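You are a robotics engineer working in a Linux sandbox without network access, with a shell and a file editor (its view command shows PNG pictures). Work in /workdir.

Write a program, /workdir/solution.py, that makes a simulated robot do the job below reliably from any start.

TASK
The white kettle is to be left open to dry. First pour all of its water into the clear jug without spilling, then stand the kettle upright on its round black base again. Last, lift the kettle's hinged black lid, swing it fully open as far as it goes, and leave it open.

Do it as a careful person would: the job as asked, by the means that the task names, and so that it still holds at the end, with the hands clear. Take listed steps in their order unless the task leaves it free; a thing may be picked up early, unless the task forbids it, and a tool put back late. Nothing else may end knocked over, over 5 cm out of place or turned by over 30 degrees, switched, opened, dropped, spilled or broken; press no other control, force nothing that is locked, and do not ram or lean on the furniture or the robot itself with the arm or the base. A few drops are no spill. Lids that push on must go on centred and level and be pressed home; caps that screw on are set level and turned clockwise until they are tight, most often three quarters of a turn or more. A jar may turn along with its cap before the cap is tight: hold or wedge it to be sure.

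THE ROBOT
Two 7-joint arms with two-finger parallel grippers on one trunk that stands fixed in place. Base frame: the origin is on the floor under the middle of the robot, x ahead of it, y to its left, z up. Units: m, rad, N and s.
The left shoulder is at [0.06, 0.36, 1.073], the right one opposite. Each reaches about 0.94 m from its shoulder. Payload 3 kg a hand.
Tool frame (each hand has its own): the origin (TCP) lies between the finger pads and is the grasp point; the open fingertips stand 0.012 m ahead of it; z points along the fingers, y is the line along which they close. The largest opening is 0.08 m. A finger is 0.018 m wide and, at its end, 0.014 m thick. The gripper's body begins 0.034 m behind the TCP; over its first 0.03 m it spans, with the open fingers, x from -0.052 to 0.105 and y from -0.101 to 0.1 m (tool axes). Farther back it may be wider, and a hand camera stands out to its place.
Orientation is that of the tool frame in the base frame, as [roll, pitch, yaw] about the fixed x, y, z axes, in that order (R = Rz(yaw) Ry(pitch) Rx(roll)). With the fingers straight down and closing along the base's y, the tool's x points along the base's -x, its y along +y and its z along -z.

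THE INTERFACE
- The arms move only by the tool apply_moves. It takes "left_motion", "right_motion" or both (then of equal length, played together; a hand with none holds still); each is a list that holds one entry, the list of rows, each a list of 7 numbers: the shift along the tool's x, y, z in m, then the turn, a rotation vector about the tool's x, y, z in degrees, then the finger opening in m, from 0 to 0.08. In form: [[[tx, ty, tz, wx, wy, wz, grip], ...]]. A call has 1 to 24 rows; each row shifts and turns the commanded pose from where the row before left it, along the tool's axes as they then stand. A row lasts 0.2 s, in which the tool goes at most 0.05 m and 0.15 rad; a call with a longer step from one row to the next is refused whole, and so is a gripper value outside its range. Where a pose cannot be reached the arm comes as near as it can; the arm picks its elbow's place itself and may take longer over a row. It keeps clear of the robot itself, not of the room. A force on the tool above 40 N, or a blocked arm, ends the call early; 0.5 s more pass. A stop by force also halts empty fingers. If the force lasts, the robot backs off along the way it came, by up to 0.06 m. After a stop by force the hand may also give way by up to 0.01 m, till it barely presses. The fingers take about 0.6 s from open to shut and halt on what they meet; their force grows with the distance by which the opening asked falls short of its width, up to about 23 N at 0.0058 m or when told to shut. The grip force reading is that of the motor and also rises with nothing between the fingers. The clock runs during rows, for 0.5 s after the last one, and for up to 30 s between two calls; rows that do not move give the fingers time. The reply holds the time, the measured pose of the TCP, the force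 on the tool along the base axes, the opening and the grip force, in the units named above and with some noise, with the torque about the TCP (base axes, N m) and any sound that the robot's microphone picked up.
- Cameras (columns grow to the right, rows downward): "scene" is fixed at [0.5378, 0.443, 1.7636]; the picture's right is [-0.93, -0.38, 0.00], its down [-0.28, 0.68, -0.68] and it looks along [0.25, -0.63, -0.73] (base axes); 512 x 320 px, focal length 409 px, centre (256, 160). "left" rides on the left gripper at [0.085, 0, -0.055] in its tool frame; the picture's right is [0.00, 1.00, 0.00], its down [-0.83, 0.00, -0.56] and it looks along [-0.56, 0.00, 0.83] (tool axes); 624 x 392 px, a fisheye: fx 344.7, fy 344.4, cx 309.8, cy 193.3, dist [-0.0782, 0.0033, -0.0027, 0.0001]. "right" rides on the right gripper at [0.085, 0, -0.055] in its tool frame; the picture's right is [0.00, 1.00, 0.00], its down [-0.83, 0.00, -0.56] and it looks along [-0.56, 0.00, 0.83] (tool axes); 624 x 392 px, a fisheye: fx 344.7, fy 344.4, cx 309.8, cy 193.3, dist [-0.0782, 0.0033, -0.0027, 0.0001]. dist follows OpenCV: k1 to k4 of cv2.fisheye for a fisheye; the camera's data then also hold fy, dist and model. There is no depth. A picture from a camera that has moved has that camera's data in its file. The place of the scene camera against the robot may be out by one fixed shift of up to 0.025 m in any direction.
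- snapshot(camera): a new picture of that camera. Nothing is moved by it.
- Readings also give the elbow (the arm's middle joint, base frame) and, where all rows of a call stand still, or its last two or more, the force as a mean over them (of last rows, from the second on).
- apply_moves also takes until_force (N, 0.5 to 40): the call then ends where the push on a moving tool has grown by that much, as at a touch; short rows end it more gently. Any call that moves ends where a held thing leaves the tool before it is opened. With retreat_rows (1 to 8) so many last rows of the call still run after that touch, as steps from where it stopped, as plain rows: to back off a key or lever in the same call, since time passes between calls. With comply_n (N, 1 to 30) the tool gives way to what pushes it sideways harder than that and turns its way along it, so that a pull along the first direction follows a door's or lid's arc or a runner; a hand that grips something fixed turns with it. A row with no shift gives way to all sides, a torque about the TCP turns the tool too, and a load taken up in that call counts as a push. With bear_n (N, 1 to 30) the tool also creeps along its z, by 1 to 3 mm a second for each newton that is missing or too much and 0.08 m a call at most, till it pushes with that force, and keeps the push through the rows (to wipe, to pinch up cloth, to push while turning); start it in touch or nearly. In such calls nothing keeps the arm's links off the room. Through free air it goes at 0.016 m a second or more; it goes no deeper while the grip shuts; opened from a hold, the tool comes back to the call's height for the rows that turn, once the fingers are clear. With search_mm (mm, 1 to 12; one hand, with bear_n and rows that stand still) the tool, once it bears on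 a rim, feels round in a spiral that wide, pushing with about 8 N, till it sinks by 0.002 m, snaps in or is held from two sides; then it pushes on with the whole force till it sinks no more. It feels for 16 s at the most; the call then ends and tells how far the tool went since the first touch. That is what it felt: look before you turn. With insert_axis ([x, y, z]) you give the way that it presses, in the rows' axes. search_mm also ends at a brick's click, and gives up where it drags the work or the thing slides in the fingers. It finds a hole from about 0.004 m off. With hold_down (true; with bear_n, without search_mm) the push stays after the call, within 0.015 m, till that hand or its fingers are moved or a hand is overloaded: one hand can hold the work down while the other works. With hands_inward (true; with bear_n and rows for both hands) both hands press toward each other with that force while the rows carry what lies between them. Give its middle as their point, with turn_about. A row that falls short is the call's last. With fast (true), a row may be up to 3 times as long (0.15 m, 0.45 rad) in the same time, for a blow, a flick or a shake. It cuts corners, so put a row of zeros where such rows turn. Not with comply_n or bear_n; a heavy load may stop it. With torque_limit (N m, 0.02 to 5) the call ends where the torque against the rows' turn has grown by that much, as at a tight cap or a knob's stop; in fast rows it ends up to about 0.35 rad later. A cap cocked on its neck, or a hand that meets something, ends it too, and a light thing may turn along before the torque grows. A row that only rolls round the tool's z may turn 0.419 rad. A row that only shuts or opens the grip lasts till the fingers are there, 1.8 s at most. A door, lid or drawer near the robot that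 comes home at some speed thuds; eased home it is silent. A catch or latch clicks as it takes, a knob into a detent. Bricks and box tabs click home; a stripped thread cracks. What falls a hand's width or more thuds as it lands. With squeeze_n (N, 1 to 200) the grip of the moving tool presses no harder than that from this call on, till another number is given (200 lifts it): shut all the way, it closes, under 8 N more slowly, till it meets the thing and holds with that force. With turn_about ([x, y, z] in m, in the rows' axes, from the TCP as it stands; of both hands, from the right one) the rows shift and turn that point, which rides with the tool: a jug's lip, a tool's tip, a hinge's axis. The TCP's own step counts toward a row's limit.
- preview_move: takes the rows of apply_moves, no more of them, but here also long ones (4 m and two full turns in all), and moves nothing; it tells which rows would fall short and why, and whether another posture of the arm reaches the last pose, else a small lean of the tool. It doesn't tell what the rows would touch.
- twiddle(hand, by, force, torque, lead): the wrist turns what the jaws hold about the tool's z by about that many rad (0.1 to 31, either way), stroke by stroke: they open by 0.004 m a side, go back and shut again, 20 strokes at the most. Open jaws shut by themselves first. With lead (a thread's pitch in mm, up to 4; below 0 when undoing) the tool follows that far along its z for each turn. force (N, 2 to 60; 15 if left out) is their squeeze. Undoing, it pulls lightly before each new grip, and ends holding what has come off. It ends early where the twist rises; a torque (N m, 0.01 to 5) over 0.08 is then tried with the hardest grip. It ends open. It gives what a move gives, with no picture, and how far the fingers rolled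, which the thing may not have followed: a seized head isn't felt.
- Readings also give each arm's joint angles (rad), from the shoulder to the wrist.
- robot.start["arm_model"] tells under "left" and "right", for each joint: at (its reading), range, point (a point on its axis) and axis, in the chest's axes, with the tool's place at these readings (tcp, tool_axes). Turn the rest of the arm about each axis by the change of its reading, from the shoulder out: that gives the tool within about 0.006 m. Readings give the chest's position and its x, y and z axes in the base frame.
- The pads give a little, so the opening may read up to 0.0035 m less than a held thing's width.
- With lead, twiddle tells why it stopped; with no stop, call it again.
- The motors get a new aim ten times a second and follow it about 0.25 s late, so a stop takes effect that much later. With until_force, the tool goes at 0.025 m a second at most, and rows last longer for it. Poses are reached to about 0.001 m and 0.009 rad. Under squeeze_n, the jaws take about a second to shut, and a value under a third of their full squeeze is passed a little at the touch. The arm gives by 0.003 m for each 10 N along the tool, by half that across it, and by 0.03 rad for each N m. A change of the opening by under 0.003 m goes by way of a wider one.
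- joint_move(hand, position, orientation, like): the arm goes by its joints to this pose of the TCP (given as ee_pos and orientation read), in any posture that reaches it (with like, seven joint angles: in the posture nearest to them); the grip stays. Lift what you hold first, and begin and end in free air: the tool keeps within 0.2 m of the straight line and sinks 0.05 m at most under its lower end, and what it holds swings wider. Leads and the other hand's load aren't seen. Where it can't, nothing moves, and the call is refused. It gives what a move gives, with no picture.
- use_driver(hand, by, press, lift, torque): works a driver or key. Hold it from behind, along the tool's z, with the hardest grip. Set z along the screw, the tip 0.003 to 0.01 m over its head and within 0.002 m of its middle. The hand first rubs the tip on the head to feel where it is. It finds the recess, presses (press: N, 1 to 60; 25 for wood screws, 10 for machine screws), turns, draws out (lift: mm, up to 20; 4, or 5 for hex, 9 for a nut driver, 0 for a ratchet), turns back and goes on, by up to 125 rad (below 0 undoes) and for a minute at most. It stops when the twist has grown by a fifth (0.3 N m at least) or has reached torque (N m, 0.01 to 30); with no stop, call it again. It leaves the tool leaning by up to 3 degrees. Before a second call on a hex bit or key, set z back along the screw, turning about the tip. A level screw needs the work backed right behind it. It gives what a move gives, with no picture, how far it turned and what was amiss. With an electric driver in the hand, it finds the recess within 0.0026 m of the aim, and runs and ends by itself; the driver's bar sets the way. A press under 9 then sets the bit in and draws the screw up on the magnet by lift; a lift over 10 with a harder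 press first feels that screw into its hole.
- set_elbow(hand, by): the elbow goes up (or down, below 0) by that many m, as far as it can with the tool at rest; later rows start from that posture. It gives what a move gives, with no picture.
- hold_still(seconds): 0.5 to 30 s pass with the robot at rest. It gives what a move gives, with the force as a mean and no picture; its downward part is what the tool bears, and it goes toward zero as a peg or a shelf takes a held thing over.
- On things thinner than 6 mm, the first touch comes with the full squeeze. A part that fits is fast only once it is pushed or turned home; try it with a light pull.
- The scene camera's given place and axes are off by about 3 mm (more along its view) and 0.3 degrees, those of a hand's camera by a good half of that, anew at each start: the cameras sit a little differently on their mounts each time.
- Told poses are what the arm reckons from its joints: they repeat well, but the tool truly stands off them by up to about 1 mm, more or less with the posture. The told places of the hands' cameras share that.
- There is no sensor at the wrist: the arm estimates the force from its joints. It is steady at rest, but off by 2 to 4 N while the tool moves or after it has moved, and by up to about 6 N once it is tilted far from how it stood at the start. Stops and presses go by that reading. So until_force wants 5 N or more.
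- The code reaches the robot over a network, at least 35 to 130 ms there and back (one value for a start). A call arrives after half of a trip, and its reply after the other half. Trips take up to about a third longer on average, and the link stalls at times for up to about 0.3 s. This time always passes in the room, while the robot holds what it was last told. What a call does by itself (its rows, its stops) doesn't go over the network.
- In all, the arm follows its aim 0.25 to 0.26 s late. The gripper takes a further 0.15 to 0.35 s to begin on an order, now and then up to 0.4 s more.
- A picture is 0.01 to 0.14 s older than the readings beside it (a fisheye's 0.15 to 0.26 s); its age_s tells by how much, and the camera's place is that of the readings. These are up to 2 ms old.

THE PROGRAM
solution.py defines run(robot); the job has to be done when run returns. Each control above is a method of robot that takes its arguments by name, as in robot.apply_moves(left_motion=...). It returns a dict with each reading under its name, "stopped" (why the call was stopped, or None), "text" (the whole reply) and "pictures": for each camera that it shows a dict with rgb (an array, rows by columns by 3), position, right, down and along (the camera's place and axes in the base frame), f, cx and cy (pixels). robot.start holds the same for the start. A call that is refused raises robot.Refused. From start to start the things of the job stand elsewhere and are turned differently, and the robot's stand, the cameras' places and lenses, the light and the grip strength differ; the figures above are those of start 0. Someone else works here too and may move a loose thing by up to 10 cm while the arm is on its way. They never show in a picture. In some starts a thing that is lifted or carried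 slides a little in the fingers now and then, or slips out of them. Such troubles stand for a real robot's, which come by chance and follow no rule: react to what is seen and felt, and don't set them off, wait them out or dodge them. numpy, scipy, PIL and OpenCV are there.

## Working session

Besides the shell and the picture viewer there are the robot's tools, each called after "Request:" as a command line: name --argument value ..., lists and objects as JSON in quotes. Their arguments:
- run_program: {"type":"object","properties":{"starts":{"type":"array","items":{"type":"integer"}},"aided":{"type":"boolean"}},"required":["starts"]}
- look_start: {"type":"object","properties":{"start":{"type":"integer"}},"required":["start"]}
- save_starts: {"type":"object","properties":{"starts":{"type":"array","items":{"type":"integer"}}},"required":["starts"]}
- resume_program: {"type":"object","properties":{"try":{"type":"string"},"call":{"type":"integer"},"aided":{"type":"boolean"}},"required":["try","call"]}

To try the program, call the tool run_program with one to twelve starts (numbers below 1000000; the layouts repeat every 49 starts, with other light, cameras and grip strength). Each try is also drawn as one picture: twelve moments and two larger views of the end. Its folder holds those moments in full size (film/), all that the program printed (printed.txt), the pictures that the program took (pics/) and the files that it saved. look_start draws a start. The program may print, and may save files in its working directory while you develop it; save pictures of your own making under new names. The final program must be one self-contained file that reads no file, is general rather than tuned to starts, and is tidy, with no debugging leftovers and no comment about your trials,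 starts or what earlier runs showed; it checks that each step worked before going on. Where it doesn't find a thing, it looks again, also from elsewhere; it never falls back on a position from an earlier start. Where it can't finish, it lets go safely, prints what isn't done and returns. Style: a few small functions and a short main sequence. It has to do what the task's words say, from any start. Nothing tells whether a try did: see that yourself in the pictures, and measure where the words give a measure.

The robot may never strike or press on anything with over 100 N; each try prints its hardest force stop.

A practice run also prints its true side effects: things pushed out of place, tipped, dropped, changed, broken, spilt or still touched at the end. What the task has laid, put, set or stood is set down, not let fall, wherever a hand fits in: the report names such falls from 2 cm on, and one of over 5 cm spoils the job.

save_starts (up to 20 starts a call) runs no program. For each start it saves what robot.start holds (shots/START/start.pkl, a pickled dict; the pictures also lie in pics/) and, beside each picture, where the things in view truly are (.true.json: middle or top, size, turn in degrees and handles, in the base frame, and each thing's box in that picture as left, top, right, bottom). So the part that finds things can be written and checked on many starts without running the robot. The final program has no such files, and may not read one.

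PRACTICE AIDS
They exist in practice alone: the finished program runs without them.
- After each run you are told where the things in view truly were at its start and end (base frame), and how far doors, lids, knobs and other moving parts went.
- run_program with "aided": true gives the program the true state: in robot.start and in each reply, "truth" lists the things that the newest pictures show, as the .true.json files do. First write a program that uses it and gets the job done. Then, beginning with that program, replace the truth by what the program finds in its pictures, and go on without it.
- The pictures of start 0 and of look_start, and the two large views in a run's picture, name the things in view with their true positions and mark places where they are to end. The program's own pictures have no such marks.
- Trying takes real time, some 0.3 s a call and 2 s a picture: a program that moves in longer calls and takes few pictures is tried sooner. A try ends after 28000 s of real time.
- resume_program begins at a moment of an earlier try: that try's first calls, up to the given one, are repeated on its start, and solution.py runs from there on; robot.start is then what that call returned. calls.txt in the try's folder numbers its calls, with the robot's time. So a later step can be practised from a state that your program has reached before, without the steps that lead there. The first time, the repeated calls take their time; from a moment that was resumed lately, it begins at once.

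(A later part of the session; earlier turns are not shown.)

```bash
cd /workdir && cat fin/p2.py
```

```text
# The things' shapes. The kettle's frame has its origin on the counter under the seated kettle,
# x towards the spout and z up; the jug's frame has its origin under the middle of the jug.
LIP = np.array([0.076, 0, 0.209])
HINGE = np.array([-0.062, 0, 0.215])
KNOB = np.array([0.013, 0, 0.238])
TOP_BAR = np.array([-0.088, 0, 0.1945])
HANDLE = CubicSpline(np.linspace(0, 1, 11), 1e-3 * np.array([
    [-67.6, 0, 193.6], [-85.5, 0, 195.1], [-101.4, 0, 194.2], [-113.6, 0, 186.3],
    [-120.5, 0, 172.4], [-122.8, 0, 145.5], [-124.6, 0, 114.3], [-125.7, 0, 86.1],
    [-119.9, 0, 70.4], [-108.7, 0, 61.4], [-87.4, 0, 54.4]]))
PAD_EDGES = 1e-3 * np.array([  # of an open finger, in the tool's frame
    [(9, 38.9, 9.5), (9, 49.3, 9.8)], [(9, 49.3, 9.8), (9, 49.4, -6.9)],
    [(9, 47.4, -6.3), (-9, 48.5, -5.2)], [(-9, 48.5, -5.2), (-9, 40.6, -5)]])
PAD_MIDDLE = 0.001
JUG_RIM = 0.209
JUG_FLOOR = 0.0175
CIRCLE = np.array([[np.cos(a), np.sin(a), 0] for a in np.linspace(0, 2 * np.pi, 48, endpoint=False)])


def hinged(angle):
    return pose(HINGE) @ turn(Y, -angle) @ pose(-HINGE)


# An outline, as seen from an eye, is a list of rows: a point, and the way from dark to light there.
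def ring(eye, radius, height, side=0, way=1):
    """A level circle: all of it, its near side (1) or its far side (-1); light outside for way 1."""
    points = radius * CIRCLE + height * Z
    view = unit(eye - points)
    out = unit(np.cross(np.cross(Z, CIRCLE), view))
    if side:
        out *= np.sign(out[:, 2:]) * way
        return np.c_[points, out][side * dot(CIRCLE, view) > 0.1]
    return np.c_[points, out * np.sign(dot(out, CIRCLE))[:, None] * way]


def lens(eye, middle, radius, half_height):
    """A flattened ball."""
    radii = np.array([radius, radius, half_height])
    e = (eye - middle) / radii
    u = unit(np.cross(e, Z + 0.01 * X))
    round_it = CIRCLE[:, :1] * u + CIRCLE[:, 1:2] * unit(np.cross(e, u))
    p = e / dot(e, e) + np.sqrt(1 - 1 / dot(e, e)) * round_it
    return np.c_[middle + radii * p, unit(p / radii)]


def placed(outline, where, eye):
    """The outline of a thing that has this pose."""
    rows = outline(apply(inv(where), eye))
    return np.c_[apply(where, rows[:, :3]), rows[:, 3:] @ where[:3, :3].T]


def unhidden(eye, *parts):
    """The rows of the kettle's outline that neither its body nor its handle hides."""
    rows = np.vstack(parts)
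    p, d = rows[:, :3], eye - rows[:, :3]
    ends = np.sort((np.array([0.016, 0.21]) - p[:, 2:]) / (d[:, 2:] + 1e-9))
    t = np.clip(-dot(p[:, :2], d[:, :2]) / dot(d[:, :2], d[:, :2]), *ends.T)
    q = p + t[:, None] * d
    in_body = np.hypot(q[:, 0], q[:, 1]) < np.interp(q[:, 2], [0.016, 0.21], [0.077, 0.059])
    to_handle = np.cross(unit(d)[:, None], HANDLE(np.linspace(0, 1, 41)) - eye)
    on_handle = np.linalg.norm(to_handle, axis=2).min(1) < 0.0098
    return rows[~(in_body & (t > 0) & (t < 1) | on_handle)]


def handle_outline(eye):
    t = np.linspace(0, 1, 41)
    middle, radius = HANDLE(t), np.interp(t, [0.3, 0.75], [0.0114, 0.0105])[:, None]
    out = unit(np.cross(HANDLE(t, 1), eye - middle))
    return np.vstack([np.c_[middle + radius * n, n] for n in (out, -out)])


def lid_outline(eye):
    """The lid without its hinge and its straight front, and the top of its knob."""
    lid, knob = lens(eye, 0.2142 * Z, 0.0593, 0.008), lens(eye, KNOB, 0.0114, 0.004)[::4]
    return np.vstack([lid[(lid[:, 0] > -0.053) & (lid[:, 0] < 0.04)], knob[knob[:, 5] > -0.5]])


def band_top(eye):
    return ring(eye, 0.0786, 0.0323, 1, 1)


def base_front(eye):
    return ring(eye, 0.0898, 0.0015, 1, -1)


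def base_outline(eye):
    return np.vstack([base_front(eye), ring(eye, 0.0898, 0.022, -1, 1)])


def round_outline(eye):
    """The black parts of the seated kettle that look alike however it is turned."""
    return unhidden(eye, lens(eye, 0.2142 * Z, 0.0593, 0.008), band_top(eye), base_outline(eye))[::2]


def body_outline(eye):
    return unhidden(eye, handle_outline(eye), band_top(eye))


def standing_outline(eye, lid=0):
    return unhidden(eye, handle_outline(eye), placed(lid_outline, hinged(lid), eye), band_top(eye))


def lifted_outline(eye):
    return unhidden(eye, handle_outline(eye), band_top(eye), ring(eye, 0.0766, 0.0171, 1, -1))


def pads_outline(eye):
    a, b = PAD_EDGES[:, :1], PAD_EDGES[:, 1:]
    points = a + np.linspace(0.15, 0.85, 8)[:, None] * (b - a)
    rows = np.concatenate([points, unit(np.cross(b - a, points - eye))], -1).reshape(-1, 6)
    return np.vstack([rows, rows * (1, -1, 1, 1, -1, 1)])


def grid(x, y, z, step):
    """Shifts of up to x, y and z either way."""
    axes = [np.arange(-round(r / step), round(r / step) + 1) * step for r in (x, y, z)]
    return np.stack(np.meshgrid(*axes), -1).reshape(-1, 3)


def search(pictures, outline, guesses, shifts, gap):
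    """The pose, among the guesses under the shifts, whose outline best parts black from light."""
    best, best_score = None, -np.inf
    for guess in guesses:
        score = 0
        for picture in pictures:
            rows = placed(outline, guess, picture.eye)
            score = score + picture.rise(picture.light, rows, shifts, -gap, gap, 0.6)
        if score.max() > best_score:
            best, best_score = pose(shifts[score.argmax()]) @ guess, score.max()
    return best


def edges(picture, where, rows, reach):
    """How far off each row the nearest strong edge lies, in steps of about a pixel; whether there is
    one; the length of a step; whether the row is in the picture."""
    step = np.maximum(np.linalg.norm(apply(where, rows[:, :3]) - picture.eye, axis=1) / picture.f, 0.0007)
    s = np.arange(-reach - 1.5, reach + 1.6, 0.5)
    points = rows[:, None, :3] + (step[:, None] * s)[..., None] * rows[:, None, 3:]
    light = picture.read(picture.light, apply(where, points))
    strong = np.nan_to_num(light[:, 6:] - light[:, :-6]) > 0.25
    slope = np.nan_to_num(np.exp(light[:, 4:-2]) - np.exp(light[:, 2:-4])) * strong
    slope = np.maximum(slope, 0) * np.exp(-0.5 * (s[3:-3] / reach) ** 2)
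    peak = slope.argmax(1)
    near = slope * (np.abs(np.arange(slope.shape[1]) - peak[:, None]) <= 2)
    found = (slope.max(1) > 0) & (peak > 0) & (peak < slope.shape[1] - 1)
    return near @ s[3:-3] / (near.sum(1) + 1e-9), found, step, np.isfinite(light[:, len(s) // 2])


def refine(picture, outline, where, expected, spread, about=np.zeros(3)):
    """Pull a pose onto the picture's edges. 'spread' tells how far it may shift and turn, round the
    point 'about', from what is expected. Gives the pose and the share of its outline on an edge."""
    pivot, stiff = pose(about), np.diag(1 / np.square(spread))
    for reach in (9, 7, 5, 4, 3, 3):
        rows = outline(apply(inv(where), picture.eye))
        off, found, step, _ = edges(picture, where, rows, reach)
        slope = np.c_[rows[:, 3:], np.cross(rows[:, :3] - about, rows[:, 3:])] / step[:, None]
        so_far, move = twist(inv(expected @ pivot) @ where @ pivot), np.zeros(6)
        for _ in range(5):
            weighted = slope.T * 0.3 * found / (1 + (2 * (off - slope @ move) / reach) ** 2) ** 2
            move = np.linalg.solve(weighted @ slope + stiff, weighted @ off - stiff @ so_far)
        where = where @ pivot @ untwist(move) @ inv(pivot)
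    off, found, _, in_view = edges(picture, where, outline(apply(inv(where), picture.eye)), 3)
    return where, np.sum(found & (np.abs(off) < 1.5)) / max(in_view.sum(), 0.6 * len(off), 1)


def best_fit(picture, outline, guesses, spread, least, expected=None, about=np.zeros(3)):
    """The best of the refined guesses; None if less than 'least' of its outline lies on edges."""
    fits = [refine(picture, outline, g, g if expected is None else expected, spread, about)
            for g in guesses]
    where, share = max(fits, key=lambda fit: fit[1])
    return where if share >= least else None


def mount_error(picture, tool):
    """How far a hand's camera sits from its told place, in its own axes, as the open fingers show."""
    near = search([picture], pads_outline, [tool], grid(0.008, 0.008, 0.008, 0.002), 0.001)
    seen = best_fit(picture, pads_outline, [near], (0.005, 0.005, 0.005, 1e-4, 1e-4, 1e-4), 0.6, tool)
    return np.zeros(3) if seen is None else picture.axes @ (tool - seen)[:3, 3]


def kettle_anywhere(pictures):
    """A rough pose of the kettle on its base, from pictures taken at different places."""
    anchors = [pose((x, y, 0.8)) for x in (0.6, 0.87) for y in (-0.54, -0.27, 0, 0.27, 0.54)]
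    rough = search(pictures, round_outline, anchors, grid(0.135, 0.135, 0.12, 0.015), 0.009)
    rough = search(pictures, round_outline, [rough], grid(0.02, 0.02, 0.02, 0.005), 0.005)
    turned = [rough @ turn(Z, a) for a in range(0, 360, 5)]
    return search(pictures, standing_outline, turned, grid(0.005, 0.005, 0.005, 0.005), 0.005)


def standing_kettle(picture, guess, outline=standing_outline):
    """The upright kettle, up to 0.13 m from the guess."""
    turned = [guess @ turn(Z, a) for a in range(-40, 41, 8)]
    far = search([picture], outline, turned, grid(0.13, 0.13, 0.024, 0.008), 0.006)
    return best_fit(picture, outline, [guess, far], (0.02, 0.02, 0.01, 0.02, 0.02, 0.3), 0.6)


def kettle_still_there(picture, kettle, lid):
    """The kettle as a hand sees it just before it grips."""
    outline = partial(standing_outline, lid=lid)
    near = search([picture], outline, [kettle], grid(0.009, 0.009, 0.006, 0.003), 0.003)
    spread = (0.006, 0.006, 0.003, 0.003, 0.003, 0.02)
    return best_fit(picture, outline, [kettle, near], spread, 0.55, kettle)


def held_kettle(picture, expected, outline):
    """The kettle in the hand, where it can swing and slide a little at its top bar."""
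    bar = pose(TOP_BAR)
    swung = [expected @ bar @ turn(Y, a) @ turn(X, b) @ inv(bar)
             for a in np.arange(-36, 37, 1.5) for b in range(-9, 10, 3)]
    far = search([picture], outline, swung, grid(0.008, 0.008, 0.004, 0.004), 0.004)
    spread = (0.005, 0.003, 0.002, 0.06, 0.2, 0.05)
    return best_fit(picture, outline, [expected, far], spread, 0.55, expected, TOP_BAR)


def base_near(picture, guess, outline=base_outline):
    """The base's place on the counter, up to 0.13 m from the guess."""
    far = search([picture], outline, [pose(guess)], grid(0.13, 0.13, 0, 0.004), 0.004)
    found = best_fit(picture, outline, [pose(guess), far], (0.02, 0.02, 0.004, 1e-3, 1e-3, 1e-3), 0.6)
    return None if found is None else found[:3, 3]


def lid_angle(picture, kettle):
    """How many degrees the lid stands open."""
    lids = [kettle @ hinged(a) for a in range(0, 95)]
    return tilt(inv(kettle) @ search([picture], lid_outline, lids, np.zeros((1, 3)), 0.003))


def jug_score(picture, middle, shifts, level):
    """How well the jug shows at each place: the edges of its foot and of its floor or water, which
    is bluish, and its rim, which is a thin dark line."""
    eye, places = picture.eye - middle, middle + shifts
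    disc, rim = ring(eye, 0.0545, level), ring(eye, 0.049, JUG_RIM)
    lines = np.vstack([disc, ring(eye, 0.056, 0.001, 1, -1)])
    signs = [picture.rise(picture.light, lines, places, -0.0025, 0.0025, 0.1),
             picture.rise(picture.redness, disc[::2], places, -0.008, 0.012, 0.04),
             sum(picture.rise(picture.light, rim, places, 0, s, 0.1) for s in (-0.004, 0.004)) / 2]
    return np.cbrt(np.prod(np.maximum(signs, 0.03), axis=0))


def jug_near(picture, guess, reach, level, least=0.41):
    """The jug's place within reach of the guess, with its water at this level."""
    for shifts in (grid(reach, reach, 0, 0.003), grid(0.003, 0.003, 0, 0.001)):
        score = jug_score(picture, guess, shifts, level)
        guess = guess + shifts[score.argmax()]
    return guess if score.max() > least else None


def water_level(picture, jug):
    """The height of the bluish disc in the jug."""
    levels = np.arange(0.008, 0.12, 0.001)
    disc = ring(picture.eye - jug, 0.055, 0.03)
    places = jug + (levels[:, None] - 0.03) * Z
    score = (picture.rise(picture.light, disc, places, -0.002, 0.002, 0.15)
             + picture.rise(picture.redness, disc, places, -0.004, 0.004, 0.04))
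    return levels[score.argmax()]
```

```bash
cd /workdir && cat fin/p3.py
```

```text
class Trouble(Exception):
    """Something is not seen, or has not worked."""


def check(condition, complaint):
    if not condition:
        raise Trouble(complaint)


def size(m):
    """The lengths of a pose's shift and of its turn (rad)."""
    return np.linalg.norm(twist(m).reshape(2, 3), axis=1)


class Hand:
    """One arm with its gripper and its camera."""

    def __init__(self, robot, side):
        self.robot, self.side, self.reply = robot, side, robot.start
        self.home, self.home_joints = self.pose(), self.reading("joint angles")
        self.opening, self.engaged, self.mount_error = 0.08, False, np.zeros(3)
        self.picture = self.develop(robot.start)
        self.mount = inv(pose(self.picture.eye, self.picture.axes.T)) @ self.home

    def reading(self, name):
        return self.reply[f"{self.side}_{name}"]

    def pose(self):
        axes = Rotation.from_euler("xyz", self.reading("orientation")).as_matrix()
        return pose(self.reading("ee_pos"), axes)

    def holds(self):
        return 0.012 < self.reading("gripper_width") < 0.044

    def lift(self):
        return self.reading("wrist_force")[2]

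    def play(self, steps, **options):
        """Play the steps as rows; gives why they were stopped, if they were."""
        rows = [[*s[:3].tolist(), *np.degrees(s[3:]).tolist(), self.opening] for s in steps]
        self.reply = self.robot.apply_moves(**{f"{self.side}_motion": [rows]}, **options)
        return self.reply["stopped"]

    def follow(self, path, step=0.035, swing=0.11, **options):
        """Go along path(0) to path(1) with soft starts and stops; tells whether the end is reached."""
        marks = [path(t) for t in np.linspace(0, 1, 21)]
        rows = sum(max(size(inv(a) @ b) / (step, swing)) for a, b in zip(marks, marks[1:]))
        calls = int(rows / 17) + 1
        n = int(rows / calls * 1.25) + 2
        ramp = np.minimum(np.arange(1, n + 1), np.arange(n, 0, -1)).clip(1, max(1, n / 5))
        for call in range(calls):
            off = inv(path(call / calls)) @ self.pose()
            poses = [path((call + t) / calls) @ blend(off, pose(), t)
                     for t in np.cumsum([0, *ramp, 0]) / ramp.sum()]
            stopped = self.play([twist(inv(a) @ b) for a, b in zip(poses, poses[1:])], **options)
            check(not stopped, stopped)
        return all(size(inv(path(1)) @ self.pose()) < (0.01, 0.1))

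    def go(self, goal, **options):
        start = self.pose()
        return self.follow(lambda t: blend(start, goal, t), **options)

    def jump(self, goal, joints):
        angles = Rotation.from_matrix(goal[:3, :3]).as_euler("xyz")
        self.reply = self.robot.joint_move(hand=self.side, position=goal[:3, 3].tolist(),
                                           orientation=angles.tolist(), like=list(joints))
        check(not self.reply["stopped"], self.reply["stopped"])

    def sink(self, depth):
        """Go straight down till something bears the load; tells whether anything did."""
        down = np.r_[-depth / 24 * self.pose()[2, :3], 0, 0, 0]
        return bool(self.play([down] * 24, until_force=8))

    def rest(self, seconds):
        self.reply = self.robot.hold_still(seconds=seconds)

    def fingers(self, opening, squeeze=200):
        self.opening = opening
        self.play([np.zeros(6)], squeeze_n=squeeze)

    def release(self):
        """Open and draw back, if the fingers are at something."""
        if self.engaged:
            self.fingers(0.05)
            self.go(self.pose() @ STAND_OFF, step=0.015)
            self.engaged = False

    def develop(self, reply):
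        """This hand's picture in a reply, with the camera's place put right by the open fingers."""
        data = reply["pictures"][self.side]
        if self.opening == 0.08 and not self.mount_error.any():
            self.mount_error = mount_error(Picture(data), self.pose())
        return Picture(data, self.mount_error)

    def snap(self):
        self.picture = self.develop(self.robot.snapshot(camera=self.side))
        return self.picture

    def look(self, eye, target):
        """Take a picture of the target from the eye's place, with the camera under the hand."""
        along = unit(target - eye)
        right = unit(np.cross(Z, along))
        goal = pose(eye, np.column_stack([right, np.cross(along, right), along])) @ self.mount
        if size(inv(goal) @ self.pose())[0] > 0.02:
            self.opening = 0.08
            self.go(goal)
        return self.snap()

    def look_for(self, thing, place, view, find):
        """What 'find' makes of this view of the place or, failing that, of views near it."""
        eye, target = place + view
        for farther, round_by in ((1, 0), (1.12, 10), (1.12, -10)):
            found = find(self.look(target + farther * apply(turn(Z, round_by), eye - target), target))
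            if found is not None:
                return found
        raise Trouble(f"{thing} is not to be seen")


# Views: an eye and a target, from a thing's place on the counter.
FIRST_VIEW = np.array([(-0.18, -0.22, 0.34), (0, -0.02, 0.12)])
SIDE_VIEW = np.array([(-0.08, -0.36, 0.27), (0, 0, 0.13)])
LID_VIEW = np.array([(-0.28, -0.14, 0.36), (0, 0, 0.2)])
JUG_VIEW = np.array([(-0.24, 0, 0.47), (0, 0, 0.18)])
POUR_VIEW = np.array([(-0.32, -0.37, 0.33), (0, -0.05, 0.255)])

# Grips, in the kettle's frame. The left hand takes the handle's top bar from the side with one
# finger under it, and pours by rolling its wrist; for that the spout has to point to PICK_HEADING.
POST_GRIP = pose((-0.1245, 0, 0.125)) @ turn(Z, -25) @ turn(Y, 116)
BAR_GRIP = pose(TOP_BAR) @ turn(Y, 5) @ turn(Z, -80) @ turn(X, -90) @ turn(Y, 90) @ pose(-PAD_MIDDLE * Z)
BAR_POSTURE = (0.7, 0.65, 0.15, 1.5, -2.3, 0.7, -2.2)
STAND_OFF = pose(-0.09 * Z)
PICK_HEADING, POUR_HEADING = 57, 76
LID_STOP = 82


def knob_grip(angle):
    return pose(apply(hinged(angle), KNOB)) @ turn(Y, 165 - 0.61 * angle)


def hanging(kettle):
    """The kettle swung nose down round its top bar, where its weight twists the grip less."""
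    return kettle @ pose(TOP_BAR) @ turn(Y, 18) @ pose(-TOP_BAR)


def over_jug(jug, tipped, back, height):
    """The tipped kettle, with its lip so far back from and over the middle of the jug's mouth."""
    lip = stand(jug, POUR_HEADING) @ pose((-back, 0, JUG_RIM + height))
    return lip @ turn(Y, tipped) @ pose(-LIP)


class Job:
    """The two hands, and what they last saw of the things."""

    def __init__(self, robot):
        self.robot, self.left, self.right = robot, Hand(robot, "left"), Hand(robot, "right")
        self.kettle = None  # the pose in which it last stood
        self.hold = None  # the left hand's pose in the frame of the kettle that it carries
        self.tare = 0  # the upward force that the left hand reads without the kettle
        self.trail = []  # the poses by which it was carried to the jug
        self.base = self.jug = None
        self.level = JUG_FLOOR  # of the water in the jug

    def search_kettle(self):
        pictures = [Picture(p) for p in self.robot.start["pictures"].values()]
        for y in (-0.3, 0, 0.3):
            rough = kettle_anywhere(pictures)
            pictures.append(self.right.look(*(rough[:3, 3] + FIRST_VIEW)))
            kettle = standing_kettle(pictures[-1], rough)
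            if kettle is not None:
                return kettle
            pictures.append(self.right.look(np.array([0.45, y, 1.35]), np.array([0.8, y, 0.85])))
        raise Trouble("the kettle is not to be seen")

    def find_kettle(self, view=SIDE_VIEW, outline=standing_outline):
        self.kettle = self.right.look_for("the standing kettle", self.kettle[:3, 3], view,
                                          lambda p: standing_kettle(p, self.kettle, outline))
        check(tilt(self.kettle) < 8, "the kettle does not stand upright")

    def see_lid(self):
        self.find_kettle(LID_VIEW, body_outline)
        angle = lid_angle(self.right.picture, self.kettle)
        return angle if angle > 4 else 0

    def find_jug(self):
        for y in (0.3, 0.4, 0.2, 0.6):
            middle = self.base + (0.08, y, 0)
            self.jug = jug_near(self.left.look(*(middle + JUG_VIEW)), middle, 0.18, self.level)
            if self.jug is not None:
                return
        raise Trouble("the jug is not to be seen")

    def take(self, hand, grip, squeeze=200, lid=0):
        """Grip the standing kettle, after a last look from close by."""
        hand.opening, hand.engaged = 0.05, True
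        hand.go(self.kettle @ grip @ STAND_OFF)
        seen = kettle_still_there(hand.snap(), self.kettle, lid)
        check(seen is not None and size(inv(self.kettle) @ seen)[0] < 0.012, "the kettle has moved")
        if hand is self.right:  # the left one sees it less well than the side view did
            self.kettle = seen
        check(hand.go(self.kettle @ grip, step=0.012, until_force=12), "the kettle is out of reach")
        hand.fingers(0, squeeze)
        check(hand.holds(), "the fingers missed the kettle")

    def turn_kettle(self):
        """Turn the kettle where it stands, so that the left hand can take it."""
        if self.kettle is None:
            self.kettle = self.search_kettle()
        else:
            self.find_kettle()
        if abs(PICK_HEADING - heading(self.kettle)) > 4:
            self.take(self.right, POST_GRIP)
            start, by = self.kettle, PICK_HEADING - heading(self.kettle)
            self.kettle = start @ turn(Z, by)
            self.right.follow(lambda t: start @ turn(Z, t * by) @ POST_GRIP, swing=0.04)
            self.right.release()
        self.find_kettle()
        check(abs(PICK_HEADING - heading(self.kettle)) < 6, "the kettle has not turned")
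        if self.base is None:
            self.base = self.kettle[:3, 3]

    def held(self):
        return self.left.pose() @ inv(self.hold)

    def carries(self):
        """Whether the kettle is in the left hand, if only hanging on a finger."""
        return self.hold is not None and (self.left.holds() or self.tare - self.left.lift() > 4)

    def carry(self, goal, swing=0.04):
        """Bring the held kettle to this pose, its lip in a straight line."""
        a, b, hold = self.held() @ pose(LIP), goal @ pose(LIP), pose(-LIP) @ self.hold
        reached = self.left.follow(lambda t: blend(a, b, t) @ hold, 0.012, swing)
        check(reached, "the arm cannot carry the kettle there")

    def advance(self, goal, swing=0.04):
        self.carry(goal, swing)
        self.trail.append(goal)
        check(self.left.holds(), "the kettle has slipped off the pads")

    def retrace(self):
        self.right.look(*(self.base + SIDE_VIEW))
        while self.trail:
            self.carry(self.trail.pop())

    def track(self, place, view, outline):
        """See how the kettle now lies in the fingers."""
        seen = self.right.look_for("the held kettle", place, view,
                                   lambda p: held_kettle(p, self.held(), outline))
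        self.hold = inv(seen) @ self.left.pose()

    def check_grip(self):
        off_middle = apply(inv(self.hold), TOP_BAR)[2] - PAD_MIDDLE
        check(self.left.holds() and abs(off_middle) < 0.006, "the kettle slides in the fingers")

    def pick_up(self):
        self.left.jump(pose(0.15 * Z) @ self.kettle @ BAR_GRIP @ pose(-0.12 * Z), BAR_POSTURE)
        self.take(self.left, BAR_GRIP)
        self.hold, self.tare = inv(self.kettle) @ self.left.pose(), self.left.lift()
        self.left.go(pose(0.04 * Z) @ self.left.pose(), step=0.004)
        self.left.rest(1)
        self.track(self.base, SIDE_VIEW, standing_outline)
        self.check_grip()
        self.carry(pose(0.13 * Z) @ hanging(self.kettle))
        self.track(self.base, SIDE_VIEW, lifted_outline)
        self.check_grip()

    def aim(self):
        """Bring the spout over the jug, and follow the jug if it has been moved."""
        between = (PICK_HEADING + POUR_HEADING) / 2
        self.advance(stand(self.kettle[:3, 3] + (-0.04, 0.02, 0.25), between, 18))
        for _ in range(4):
            aimed_at = self.jug
            self.advance(over_jug(aimed_at, 45, 0.04, 0.16))
            self.jug = self.right.look_for("the jug", aimed_at, POUR_VIEW,
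                                           lambda p: jug_near(p, aimed_at, 0.13, self.level))
            self.track(self.jug, POUR_VIEW, lifted_outline)
            self.check_grip()
            if np.linalg.norm(self.jug - aimed_at) < 0.015:
                return
        raise Trouble("the jug keeps moving")

    def tip(self, angle, seconds):
        """Tip the kettle, its wall clear of the jug's rim; gives the rise of the water in the jug."""
        height = 0.022 + 0.05 / np.tan(np.radians(min(angle, 90)))
        self.advance(over_jug(self.jug, angle, 0.018, height), 0.04 if angle <= 70 else 0.012)
        self.left.rest(seconds)
        self.track(self.jug, POUR_VIEW, lifted_outline)
        level = water_level(self.right.picture, self.jug)
        in_place = jug_near(self.right.picture, self.jug, 0.009, level, 0.3) is not None
        check(in_place, "the jug is not under the spout")
        rise, self.level = level - self.level, level
        return rise

    def pour(self):
        for angle in (60, *range(70, 113, 7)):
            self.tip(angle, 1)
        drained = any(self.tip(112, 3) < 0.002 and tilt(self.held()) > 106 for _ in range(5))
        check(drained, "the kettle has not drained")
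        check(self.level > JUG_FLOOR + 0.008, "no water has reached the jug")

    def set_down(self):
        """Lower the kettle into its base, a little aside each time that it lands on the rim."""
        self.carry(stand(self.base + 0.13 * Z, PICK_HEADING))
        found = self.right.look_for("the base", self.base, SIDE_VIEW, lambda p: base_near(p, self.base))
        self.base = np.r_[found[:2], self.base[2]]
        self.track(self.base, SIDE_VIEW, lifted_outline)
        for aside in (0 * Y, Y, -Y, X, -X):
            self.kettle = stand(self.base + 0.003 * aside, PICK_HEADING)
            for height in (0.05, 0.025, 0.012):
                self.carry(pose(height * Z) @ self.kettle)
                self.track(self.base, SIDE_VIEW, standing_outline)
            self.carry(pose(0.012 * Z) @ self.kettle)
            borne = self.left.sink(0.024)
            self.track(self.base, SIDE_VIEW, standing_outline)
            if borne and apply(self.held(), 0.016 * Z)[2] - self.base[2] < 0.02:
                self.hold = None
                return
        raise Trouble("the kettle does not go into its base")

    def rescue(self):
        """Put the carried kettle back: by sight if that works, else by feel where it stood."""
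        if not self.left.holds():
            self.hold = self.hold @ pose(0.018 * Z)  # the bar lies behind the pads
        self.retrace()
        try:
            self.set_down()
        except Trouble:
            self.carry(pose(0.07 * Z) @ self.kettle)
            check(self.left.sink(0.11), "nothing bears the kettle")

    def let_go(self):
        """Free both hands, the left one only once it carries nothing."""
        if self.carries():
            self.rescue()
        self.hold, self.trail = None, []
        self.right.release()
        if self.left.engaged:
            self.left.release()
            self.left.go(pose(0.15 * Z) @ self.left.pose())
        self.left.jump(self.left.home, self.left.home_joints)


def empty_kettle(job):
    job.turn_kettle()
    job.find_jug()
    job.pick_up()
    job.aim()
    job.pour()


def put_kettle_back(job):
    if job.hold is None:
        job.turn_kettle()
        job.pick_up()
    job.retrace()
    job.set_down()
    job.let_go()
    job.find_kettle()
    foot = job.kettle[:3, 3]
    base = job.right.look_for("the base", foot, SIDE_VIEW, lambda p: base_near(p, foot, base_front))
    seated = np.linalg.norm(foot[:2] - base[:2]) < 0.006 and tilt(job.kettle) < 1.5
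    check(seated, "the kettle does not sit in its base")


def open_lid(job):
    start, end = job.see_lid(), LID_STOP + 4
    job.take(job.right, knob_grip(start), squeeze=10, lid=start)
    job.right.follow(lambda t: job.kettle @ knob_grip(start + t * (end - start)), 0.008, 0.04)
    job.right.release()
    check(job.see_lid() > LID_STOP - 5, "the lid is not fully open")
    check(tilt(job.kettle) < 1.5, "the kettle has been tilted in its base")


def attempt(job, step):
    """Do a step; after any trouble let go and begin it anew. Tells whether it got done."""
    for _ in range(4):
        try:
            step(job)
            return True
        except (Trouble, job.robot.Refused) as trouble:
            print("Trouble:", trouble)
        try:
            job.let_go()
        except (Trouble, job.robot.Refused) as trouble:
            print("Trouble in letting go:", trouble)
            return False
    return False


def run(robot):
    job = Job(robot)
    steps = [(empty_kettle, "pouring the water into the jug"),
             (put_kettle_back, "standing the kettle on its base"),
             (open_lid, "opening the lid")]
    for done, (step, _) in enumerate(steps):
        if not attempt(job, step):
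            print("Not done:", ", ".join(name for _, name in steps[done:]))
            return
    print("The water is in the jug, and the kettle stands open on its base.")
```

Request:
run_program --starts '[141,142,143,144,145,146,147,148,149,150,151,152]' --aided false

```text
start 141: the program ran to its end; ended at 217 s after 99 calls; force stops 0; side effects: none; picture: runs/019_start141/film.png
truly, at the start (base frame, m): kettle middle [0.73, -0.184, 0.914], turned -90.0 degrees; water jug middle [0.81, 0.164, 0.905], turned 1.0 degrees; kettle lid middle [0.73, -0.156, 1.015], turned to -0.0 degrees (shut 0.0, open 82.0)
truly, at the end (base frame, m): kettle middle [0.714, -0.176, 0.914], turned -122.0 degrees; water jug middle [0.81, 0.164, 0.905], turned 1.0 degrees; kettle lid middle [0.702, -0.195, 1.072], turned to 82.0 degrees (shut 0.0, open 82.0); kettle switch middle [0.619, -0.144, 0.838], turned to 0.0 degrees (shut 0.0, open 14.0); kettle base middle [0.73, -0.152, 0.811], turned -90.0 degrees; mug middle [0.6, 0.03, 0.847], turned -80.0 degrees
truly, parts that move: kettle lid turns from 0 (shut) to 82 (open) degrees: -0 at the start, -0 to 82 on the way, 82 at the end; kettle switch turns from 0 (shut) to 14 (open) degrees: 0 at the start, 0 to 0 on the way, 0 at the end
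The water is in the jug, and the kettle stands open on its base.

start 142: the program ran to its end; ended at 217 s after 102 calls; force stops 0; side effects: none; picture: runs/019_start142/film.png
truly, at the start (base frame, m): kettle middle [0.78, -0.184, 0.914], turned -90.0 degrees; water jug middle [0.907, 0.152, 0.905], turned -74.0 degrees; kettle lid middle [0.78, -0.156, 1.015], turned to -0.0 degrees (shut 0.0, open 82.0)
truly, at the end (base frame, m): kettle middle [0.763, -0.176, 0.914], turned -122.0 degrees; water jug middle [0.907, 0.152, 0.905], turned -74.0 degrees; kettle base top [0.78, -0.152, 0.817], turned 180.0 degrees; kettle lid middle [0.752, -0.195, 1.072], turned to 82.0 degrees (shut 0.0, open 82.0); kettle switch middle [0.668, -0.146, 0.838], turned to 0.0 degrees (shut 0.0, open 14.0); kettle base middle [0.78, -0.152, 0.811], turned -90.0 degrees; mug middle [0.65, 0.03, 0.847], turned -80.0 degrees
truly, parts that move: kettle lid turns from 0 (shut) to 82 (open) degrees: -0 at the start, -0 to 82 on the way, 82 at the end; kettle switch turns from 0 (shut) to 14 (open) degrees: 0 at the start, 0 to 0 on the way, 0 at the end
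The water is in the jug, and the kettle stands open on its base.

start 143: the program ran to its end; ended at 217 s after 101 calls; force stops 0; side effects: none; picture: runs/019_start143/film.png
truly, at the start (base frame, m): kettle middle [0.73, -0.183, 0.914], turned -90.0 degrees; water jug middle [0.856, 0.193, 0.905], turned -157.0 degrees; kettle lid middle [0.731, -0.155, 1.015], turned to -0.0 degrees (shut 0.0, open 82.0)
truly, at the end (base frame, m): kettle middle [0.714, -0.176, 0.914], turned -122.0 degrees; water jug middle [0.856, 0.193, 0.905], turned -157.0 degrees; kettle lid middle [0.703, -0.194, 1.072], turned to 82.0 degrees (shut 0.0, open 82.0); kettle switch middle [0.62, -0.144, 0.838], turned to 0.0 degrees (shut 0.0, open 14.0); kettle base middle [0.73, -0.152, 0.811], turned -90.0 degrees; mug middle [0.6, 0.03, 0.847], turned -80.0 degrees
truly, parts that move: kettle lid turns from 0 (shut) to 82 (open) degrees: -0 at the start, -0 to 82 on the way, 82 at the end; kettle switch turns from 0 (shut) to 14 (open) degrees: 0 at the start, 0 to 0 on the way, 0 at the end
The water is in the jug, and the kettle stands open on its base.

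start 144: the program ran to its end; ended at 208 s after 98 calls; force stops 0; side effects: none; picture: runs/019_start144/film.png
truly, at the start (base frame, m): kettle middle [0.78, -0.184, 0.914], turned -90.0 degrees; water jug middle [0.826, 0.17, 0.905], turned 97.0 degrees; kettle base top [0.78, -0.152, 0.817], turned 180.0 degrees; kettle lid middle [0.78, -0.156, 1.015], turned to -0.0 degrees (shut 0.0, open 82.0)
truly, at the end (base frame, m): kettle middle [0.763, -0.175, 0.914], turned -123.0 degrees; water jug middle [0.826, 0.17, 0.905], turned 97.0 degrees; kettle base top [0.78, -0.152, 0.817], turned 180.0 degrees; kettle lid middle [0.752, -0.194, 1.072], turned to 82.0 degrees (shut 0.0, open 82.0); kettle switch middle [0.669, -0.143, 0.838], turned to 0.0 degrees (shut 0.0, open 14.0); kettle base middle [0.78, -0.152, 0.811], turned -90.0 degrees; mug middle [0.65, 0.03, 0.847], turned -80.0 degrees
truly, parts that move: kettle lid turns from 0 (shut) to 82 (open) degrees: -0 at the start, -0 to 82 on the way, 82 at the end; kettle switch turns from 0 (shut) to 14 (open) degrees: 0 at the start, 0 to 0 on the way, 0 at the end
The water is in the jug, and the kettle stands open on its base.

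start 145: the program ran to its end; ended at 210 s after 100 calls; force stops 0; side effects: none; picture: runs/019_start145/film.png
truly, at the start (base frame, m): kettle middle [0.73, -0.133, 0.914], turned -90.0 degrees; water jug middle [0.838, 0.235, 0.905], turned 163.0 degrees; kettle lid middle [0.731, -0.105, 1.015], turned to -0.0 degrees (shut 0.0, open 82.0)
truly, at the end (base frame, m): kettle middle [0.712, -0.126, 0.914], turned -122.0 degrees; water jug middle [0.838, 0.235, 0.905], turned 163.0 degrees; kettle lid middle [0.701, -0.145, 1.072], turned to 82.0 degrees (shut 0.0, open 82.0); kettle switch middle [0.618, -0.096, 0.838], turned to 0.0 degrees (shut 0.0, open 14.0); kettle base middle [0.73, -0.102, 0.811], turned -90.0 degrees; mug middle [0.6, 0.08, 0.847], turned -80.0 degrees
truly, parts that move: kettle lid turns from 0 (shut) to 82 (open) degrees: -0 at the start, -0 to 82 on the way, 82 at the end; kettle switch turns from 0 (shut) to 14 (open) degrees: 0 at the start, 0 to 0 on the way, 0 at the end
The water is in the jug, and the kettle stands open on its base.

start 146: the program ran to its end; ended at 215 s after 98 calls; force stops 0; side effects: none; picture: runs/019_start146/film.png
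truly, at the start (base frame, m): kettle middle [0.78, -0.183, 0.914], turned -90.0 degrees; water jug middle [0.857, 0.153, 0.905], turned -180.0 degrees; kettle lid middle [0.781, -0.155, 1.015], turned to -0.0 degrees (shut 0.0, open 82.0)
truly, at the end (base frame, m): kettle middle [0.766, -0.175, 0.914], turned -122.0 degrees; water jug middle [0.857, 0.153, 0.905], turned -180.0 degrees; kettle lid middle [0.755, -0.194, 1.072], turned to 82.0 degrees (shut 0.0, open 82.0); kettle switch middle [0.671, -0.144, 0.838], turned to 0.0 degrees (shut 0.0, open 14.0); kettle base middle [0.78, -0.152, 0.811], turned -90.0 degrees; mug middle [0.65, 0.03, 0.847], turned -80.0 degrees
truly, parts that move: kettle lid turns from 0 (shut) to 82 (open) degrees: -0 at the start, -0 to 82 on the way, 82 at the end; kettle switch turns from 0 (shut) to 14 (open) degrees: 0 at the start, 0 to 0 on the way, 0 at the end
The water is in the jug, and the kettle stands open on its base.

start 147: the program ran to its end; ended at 208 s after 98 calls; force stops 0; side effects: none; picture: runs/019_start147/film.png
truly, at the start (base frame, m): kettle middle [0.78, -0.233, 0.914], turned -90.0 degrees; water jug middle [0.856, 0.08, 0.905], turned 76.0 degrees; kettle base top [0.78, -0.202, 0.817], turned 180.0 degrees; kettle lid middle [0.781, -0.205, 1.015], turned to -0.0 degrees (shut 0.0, open 82.0)
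truly, at the end (base frame, m): kettle middle [0.763, -0.226, 0.914], turned -122.0 degrees; water jug middle [0.856, 0.08, 0.905], turned 76.0 degrees; kettle base top [0.78, -0.202, 0.817], turned 180.0 degrees; kettle lid middle [0.752, -0.245, 1.072], turned to 82.0 degrees (shut 0.0, open 82.0); kettle switch middle [0.669, -0.195, 0.838], turned to 0.0 degrees (shut 0.0, open 14.0); kettle base middle [0.78, -0.202, 0.811], turned -90.0 degrees; mug middle [0.65, -0.02, 0.847], turned -80.0 degrees
truly, parts that move: kettle lid turns from 0 (shut) to 82 (open) degrees: -0 at the start, -0 to 82 on the way, 82 at the end; kettle switch turns from 0 (shut) to 14 (open) degrees: 0 at the start, 0 to 0 on the way, 0 at the end
The water is in the jug, and the kettle stands open on its base.

start 148: the program ran to its end; ended at 207 s after 98 calls; force stops 0; side effects: none; picture: runs/019_start148/film.png
truly, at the start (base frame, m): kettle middle [0.73, -0.184, 0.914], turned -90.0 degrees; water jug middle [0.813, 0.188, 0.905], turned -20.0 degrees; kettle lid middle [0.73, -0.156, 1.015], turned to -0.0 degrees (shut 0.0, open 82.0)
truly, at the end (base frame, m): kettle middle [0.714, -0.177, 0.914], turned -122.0 degrees; water jug middle [0.813, 0.188, 0.905], turned -20.0 degrees; kettle lid middle [0.703, -0.196, 1.072], turned to 82.0 degrees (shut 0.0, open 82.0); kettle switch middle [0.62, -0.146, 0.838], turned to 0.0 degrees (shut 0.0, open 14.0); kettle base middle [0.73, -0.152, 0.811], turned -90.0 degrees; mug middle [0.6, 0.03, 0.847], turned -80.0 degrees
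truly, parts that move: kettle lid turns from 0 (shut) to 82 (open) degrees: -0 at the start, -0 to 82 on the way, 82 at the end; kettle switch turns from 0 (shut) to 14 (open) degrees: 0 at the start, 0 to 0 on the way, 0 at the end
The water is in the jug, and the kettle stands open on its base.

start 149: the program ran to its end; ended at 215 s after 98 calls; force stops 0; side effects: none; picture: runs/019_start149/film.png
truly, at the start (base frame, m): kettle middle [0.78, -0.133, 0.914], turned -90.0 degrees; water jug middle [0.89, 0.197, 0.905], turned 156.0 degrees; kettle lid middle [0.781, -0.105, 1.015], turned to -0.0 degrees (shut 0.0, open 82.0)
truly, at the end (base frame, m): kettle middle [0.766, -0.124, 0.914], turned -122.0 degrees; water jug middle [0.89, 0.197, 0.905], turned 156.0 degrees; kettle lid middle [0.755, -0.143, 1.072], turned to 82.0 degrees (shut 0.0, open 82.0); kettle switch middle [0.671, -0.094, 0.838], turned to 0.0 degrees (shut 0.0, open 14.0); kettle base middle [0.78, -0.102, 0.811], turned -90.0 degrees; mug middle [0.65, 0.08, 0.847], turned -80.0 degrees
truly, parts that move: kettle lid turns from 0 (shut) to 82 (open) degrees: -0 at the start, -0 to 82 on the way, 82 at the end; kettle switch turns from 0 (shut) to 14 (open) degrees: 0 at the start, 0 to 0 on the way, 0 at the end
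The water is in the jug, and the kettle stands open on its base.

start 150: the program ran to its end; ended at 212 s after 98 calls; force stops 0; side effects: none; picture: runs/019_start150/film.png
truly, at the start (base frame, m): kettle middle [0.73, -0.183, 0.914], turned -90.0 degrees; water jug middle [0.808, 0.167, 0.905], turned -2.0 degrees; kettle lid middle [0.731, -0.155, 1.015], turned to -0.0 degrees (shut 0.0, open 82.0)
truly, at the end (base frame, m): kettle middle [0.714, -0.177, 0.914], turned -123.0 degrees; water jug middle [0.808, 0.167, 0.905], turned -2.0 degrees; kettle lid middle [0.703, -0.196, 1.072], turned to 82.0 degrees (shut 0.0, open 82.0); kettle switch middle [0.62, -0.146, 0.838], turned to 0.0 degrees (shut 0.0, open 14.0); kettle base middle [0.73, -0.152, 0.811], turned -90.0 degrees; mug middle [0.6, 0.03, 0.847], turned -80.0 degrees
truly, parts that move: kettle lid turns from 0 (shut) to 82 (open) degrees: -0 at the start, -0 to 82 on the way, 82 at the end; kettle switch turns from 0 (shut) to 14 (open) degrees: 0 at the start, 0 to 0 on the way, 0 at the end
The water is in the jug, and the kettle stands open on its base.

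start 151: the program ran to its end; ended at 225 s after 101 calls; force stops 0; side effects: none; picture: runs/019_start151/film.png
truly, at the start (base frame, m): kettle middle [0.73, -0.133, 0.914], turned -90.0 degrees; water jug middle [0.861, 0.194, 0.905], turned 57.0 degrees; kettle lid middle [0.731, -0.105, 1.015], turned to -0.0 degrees (shut 0.0, open 82.0)
truly, at the end (base frame, m): kettle middle [0.713, -0.127, 0.914], turned -122.0 degrees; water jug middle [0.861, 0.194, 0.905], turned 57.0 degrees; kettle lid middle [0.702, -0.146, 1.072], turned to 82.0 degrees (shut 0.0, open 82.0); kettle switch middle [0.618, -0.097, 0.838], turned to 0.0 degrees (shut 0.0, open 14.0); kettle base middle [0.73, -0.102, 0.811], turned -90.0 degrees; mug middle [0.6, 0.08, 0.847], turned -80.0 degrees
truly, parts that move: kettle lid turns from 0 (shut) to 82 (open) degrees: -0 at the start, -0 to 82 on the way, 82 at the end; kettle switch turns from 0 (shut) to 14 (open) degrees: 0 at the start, 0 to 0 on the way, 0 at the end
The water is in the jug, and the kettle stands open on its base.

start 152: the program ran to its end; ended at 847 s after 519 calls; force stops 0; side effects: kettle lid was not taken as far as it goes; picture: runs/019_start152/film.png
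truly, at the start (base frame, m): kettle middle [0.78, -0.183, 0.914], turned -90.0 degrees; water jug middle [0.875, 0.198, 0.905], turned 20.0 degrees; kettle lid middle [0.781, -0.155, 1.015], turned to -0.0 degrees (shut 0.0, open 82.0)
truly, at the end (base frame, m): kettle middle [0.762, -0.179, 0.914], turned -122.0 degrees; water jug middle [0.875, 0.198, 0.905], turned 21.0 degrees; kettle lid middle [0.777, -0.155, 1.015], turned to -0.0 degrees (shut 0.0, open 82.0); kettle switch middle [0.667, -0.148, 0.838], turned to 0.0 degrees (shut 0.0, open 14.0); kettle base middle [0.78, -0.152, 0.811], turned -90.0 degrees
truly, parts that move: kettle lid turns from 0 (shut) to 82 (open) degrees: -0 at the start, -0 to 0.4 on the way, -0 at the end; kettle switch turns from 0 (shut) to 14 (open) degrees: 0 at the start, 0 to 0 on the way, 0 at the end
Trouble: the kettle does not go into its base
Trouble: the kettle does not go into its base
Trouble: the kettle does not go into its base
Trouble: the kettle does not go into its base
Not done: standing the kettle on its base, opening the lid
```

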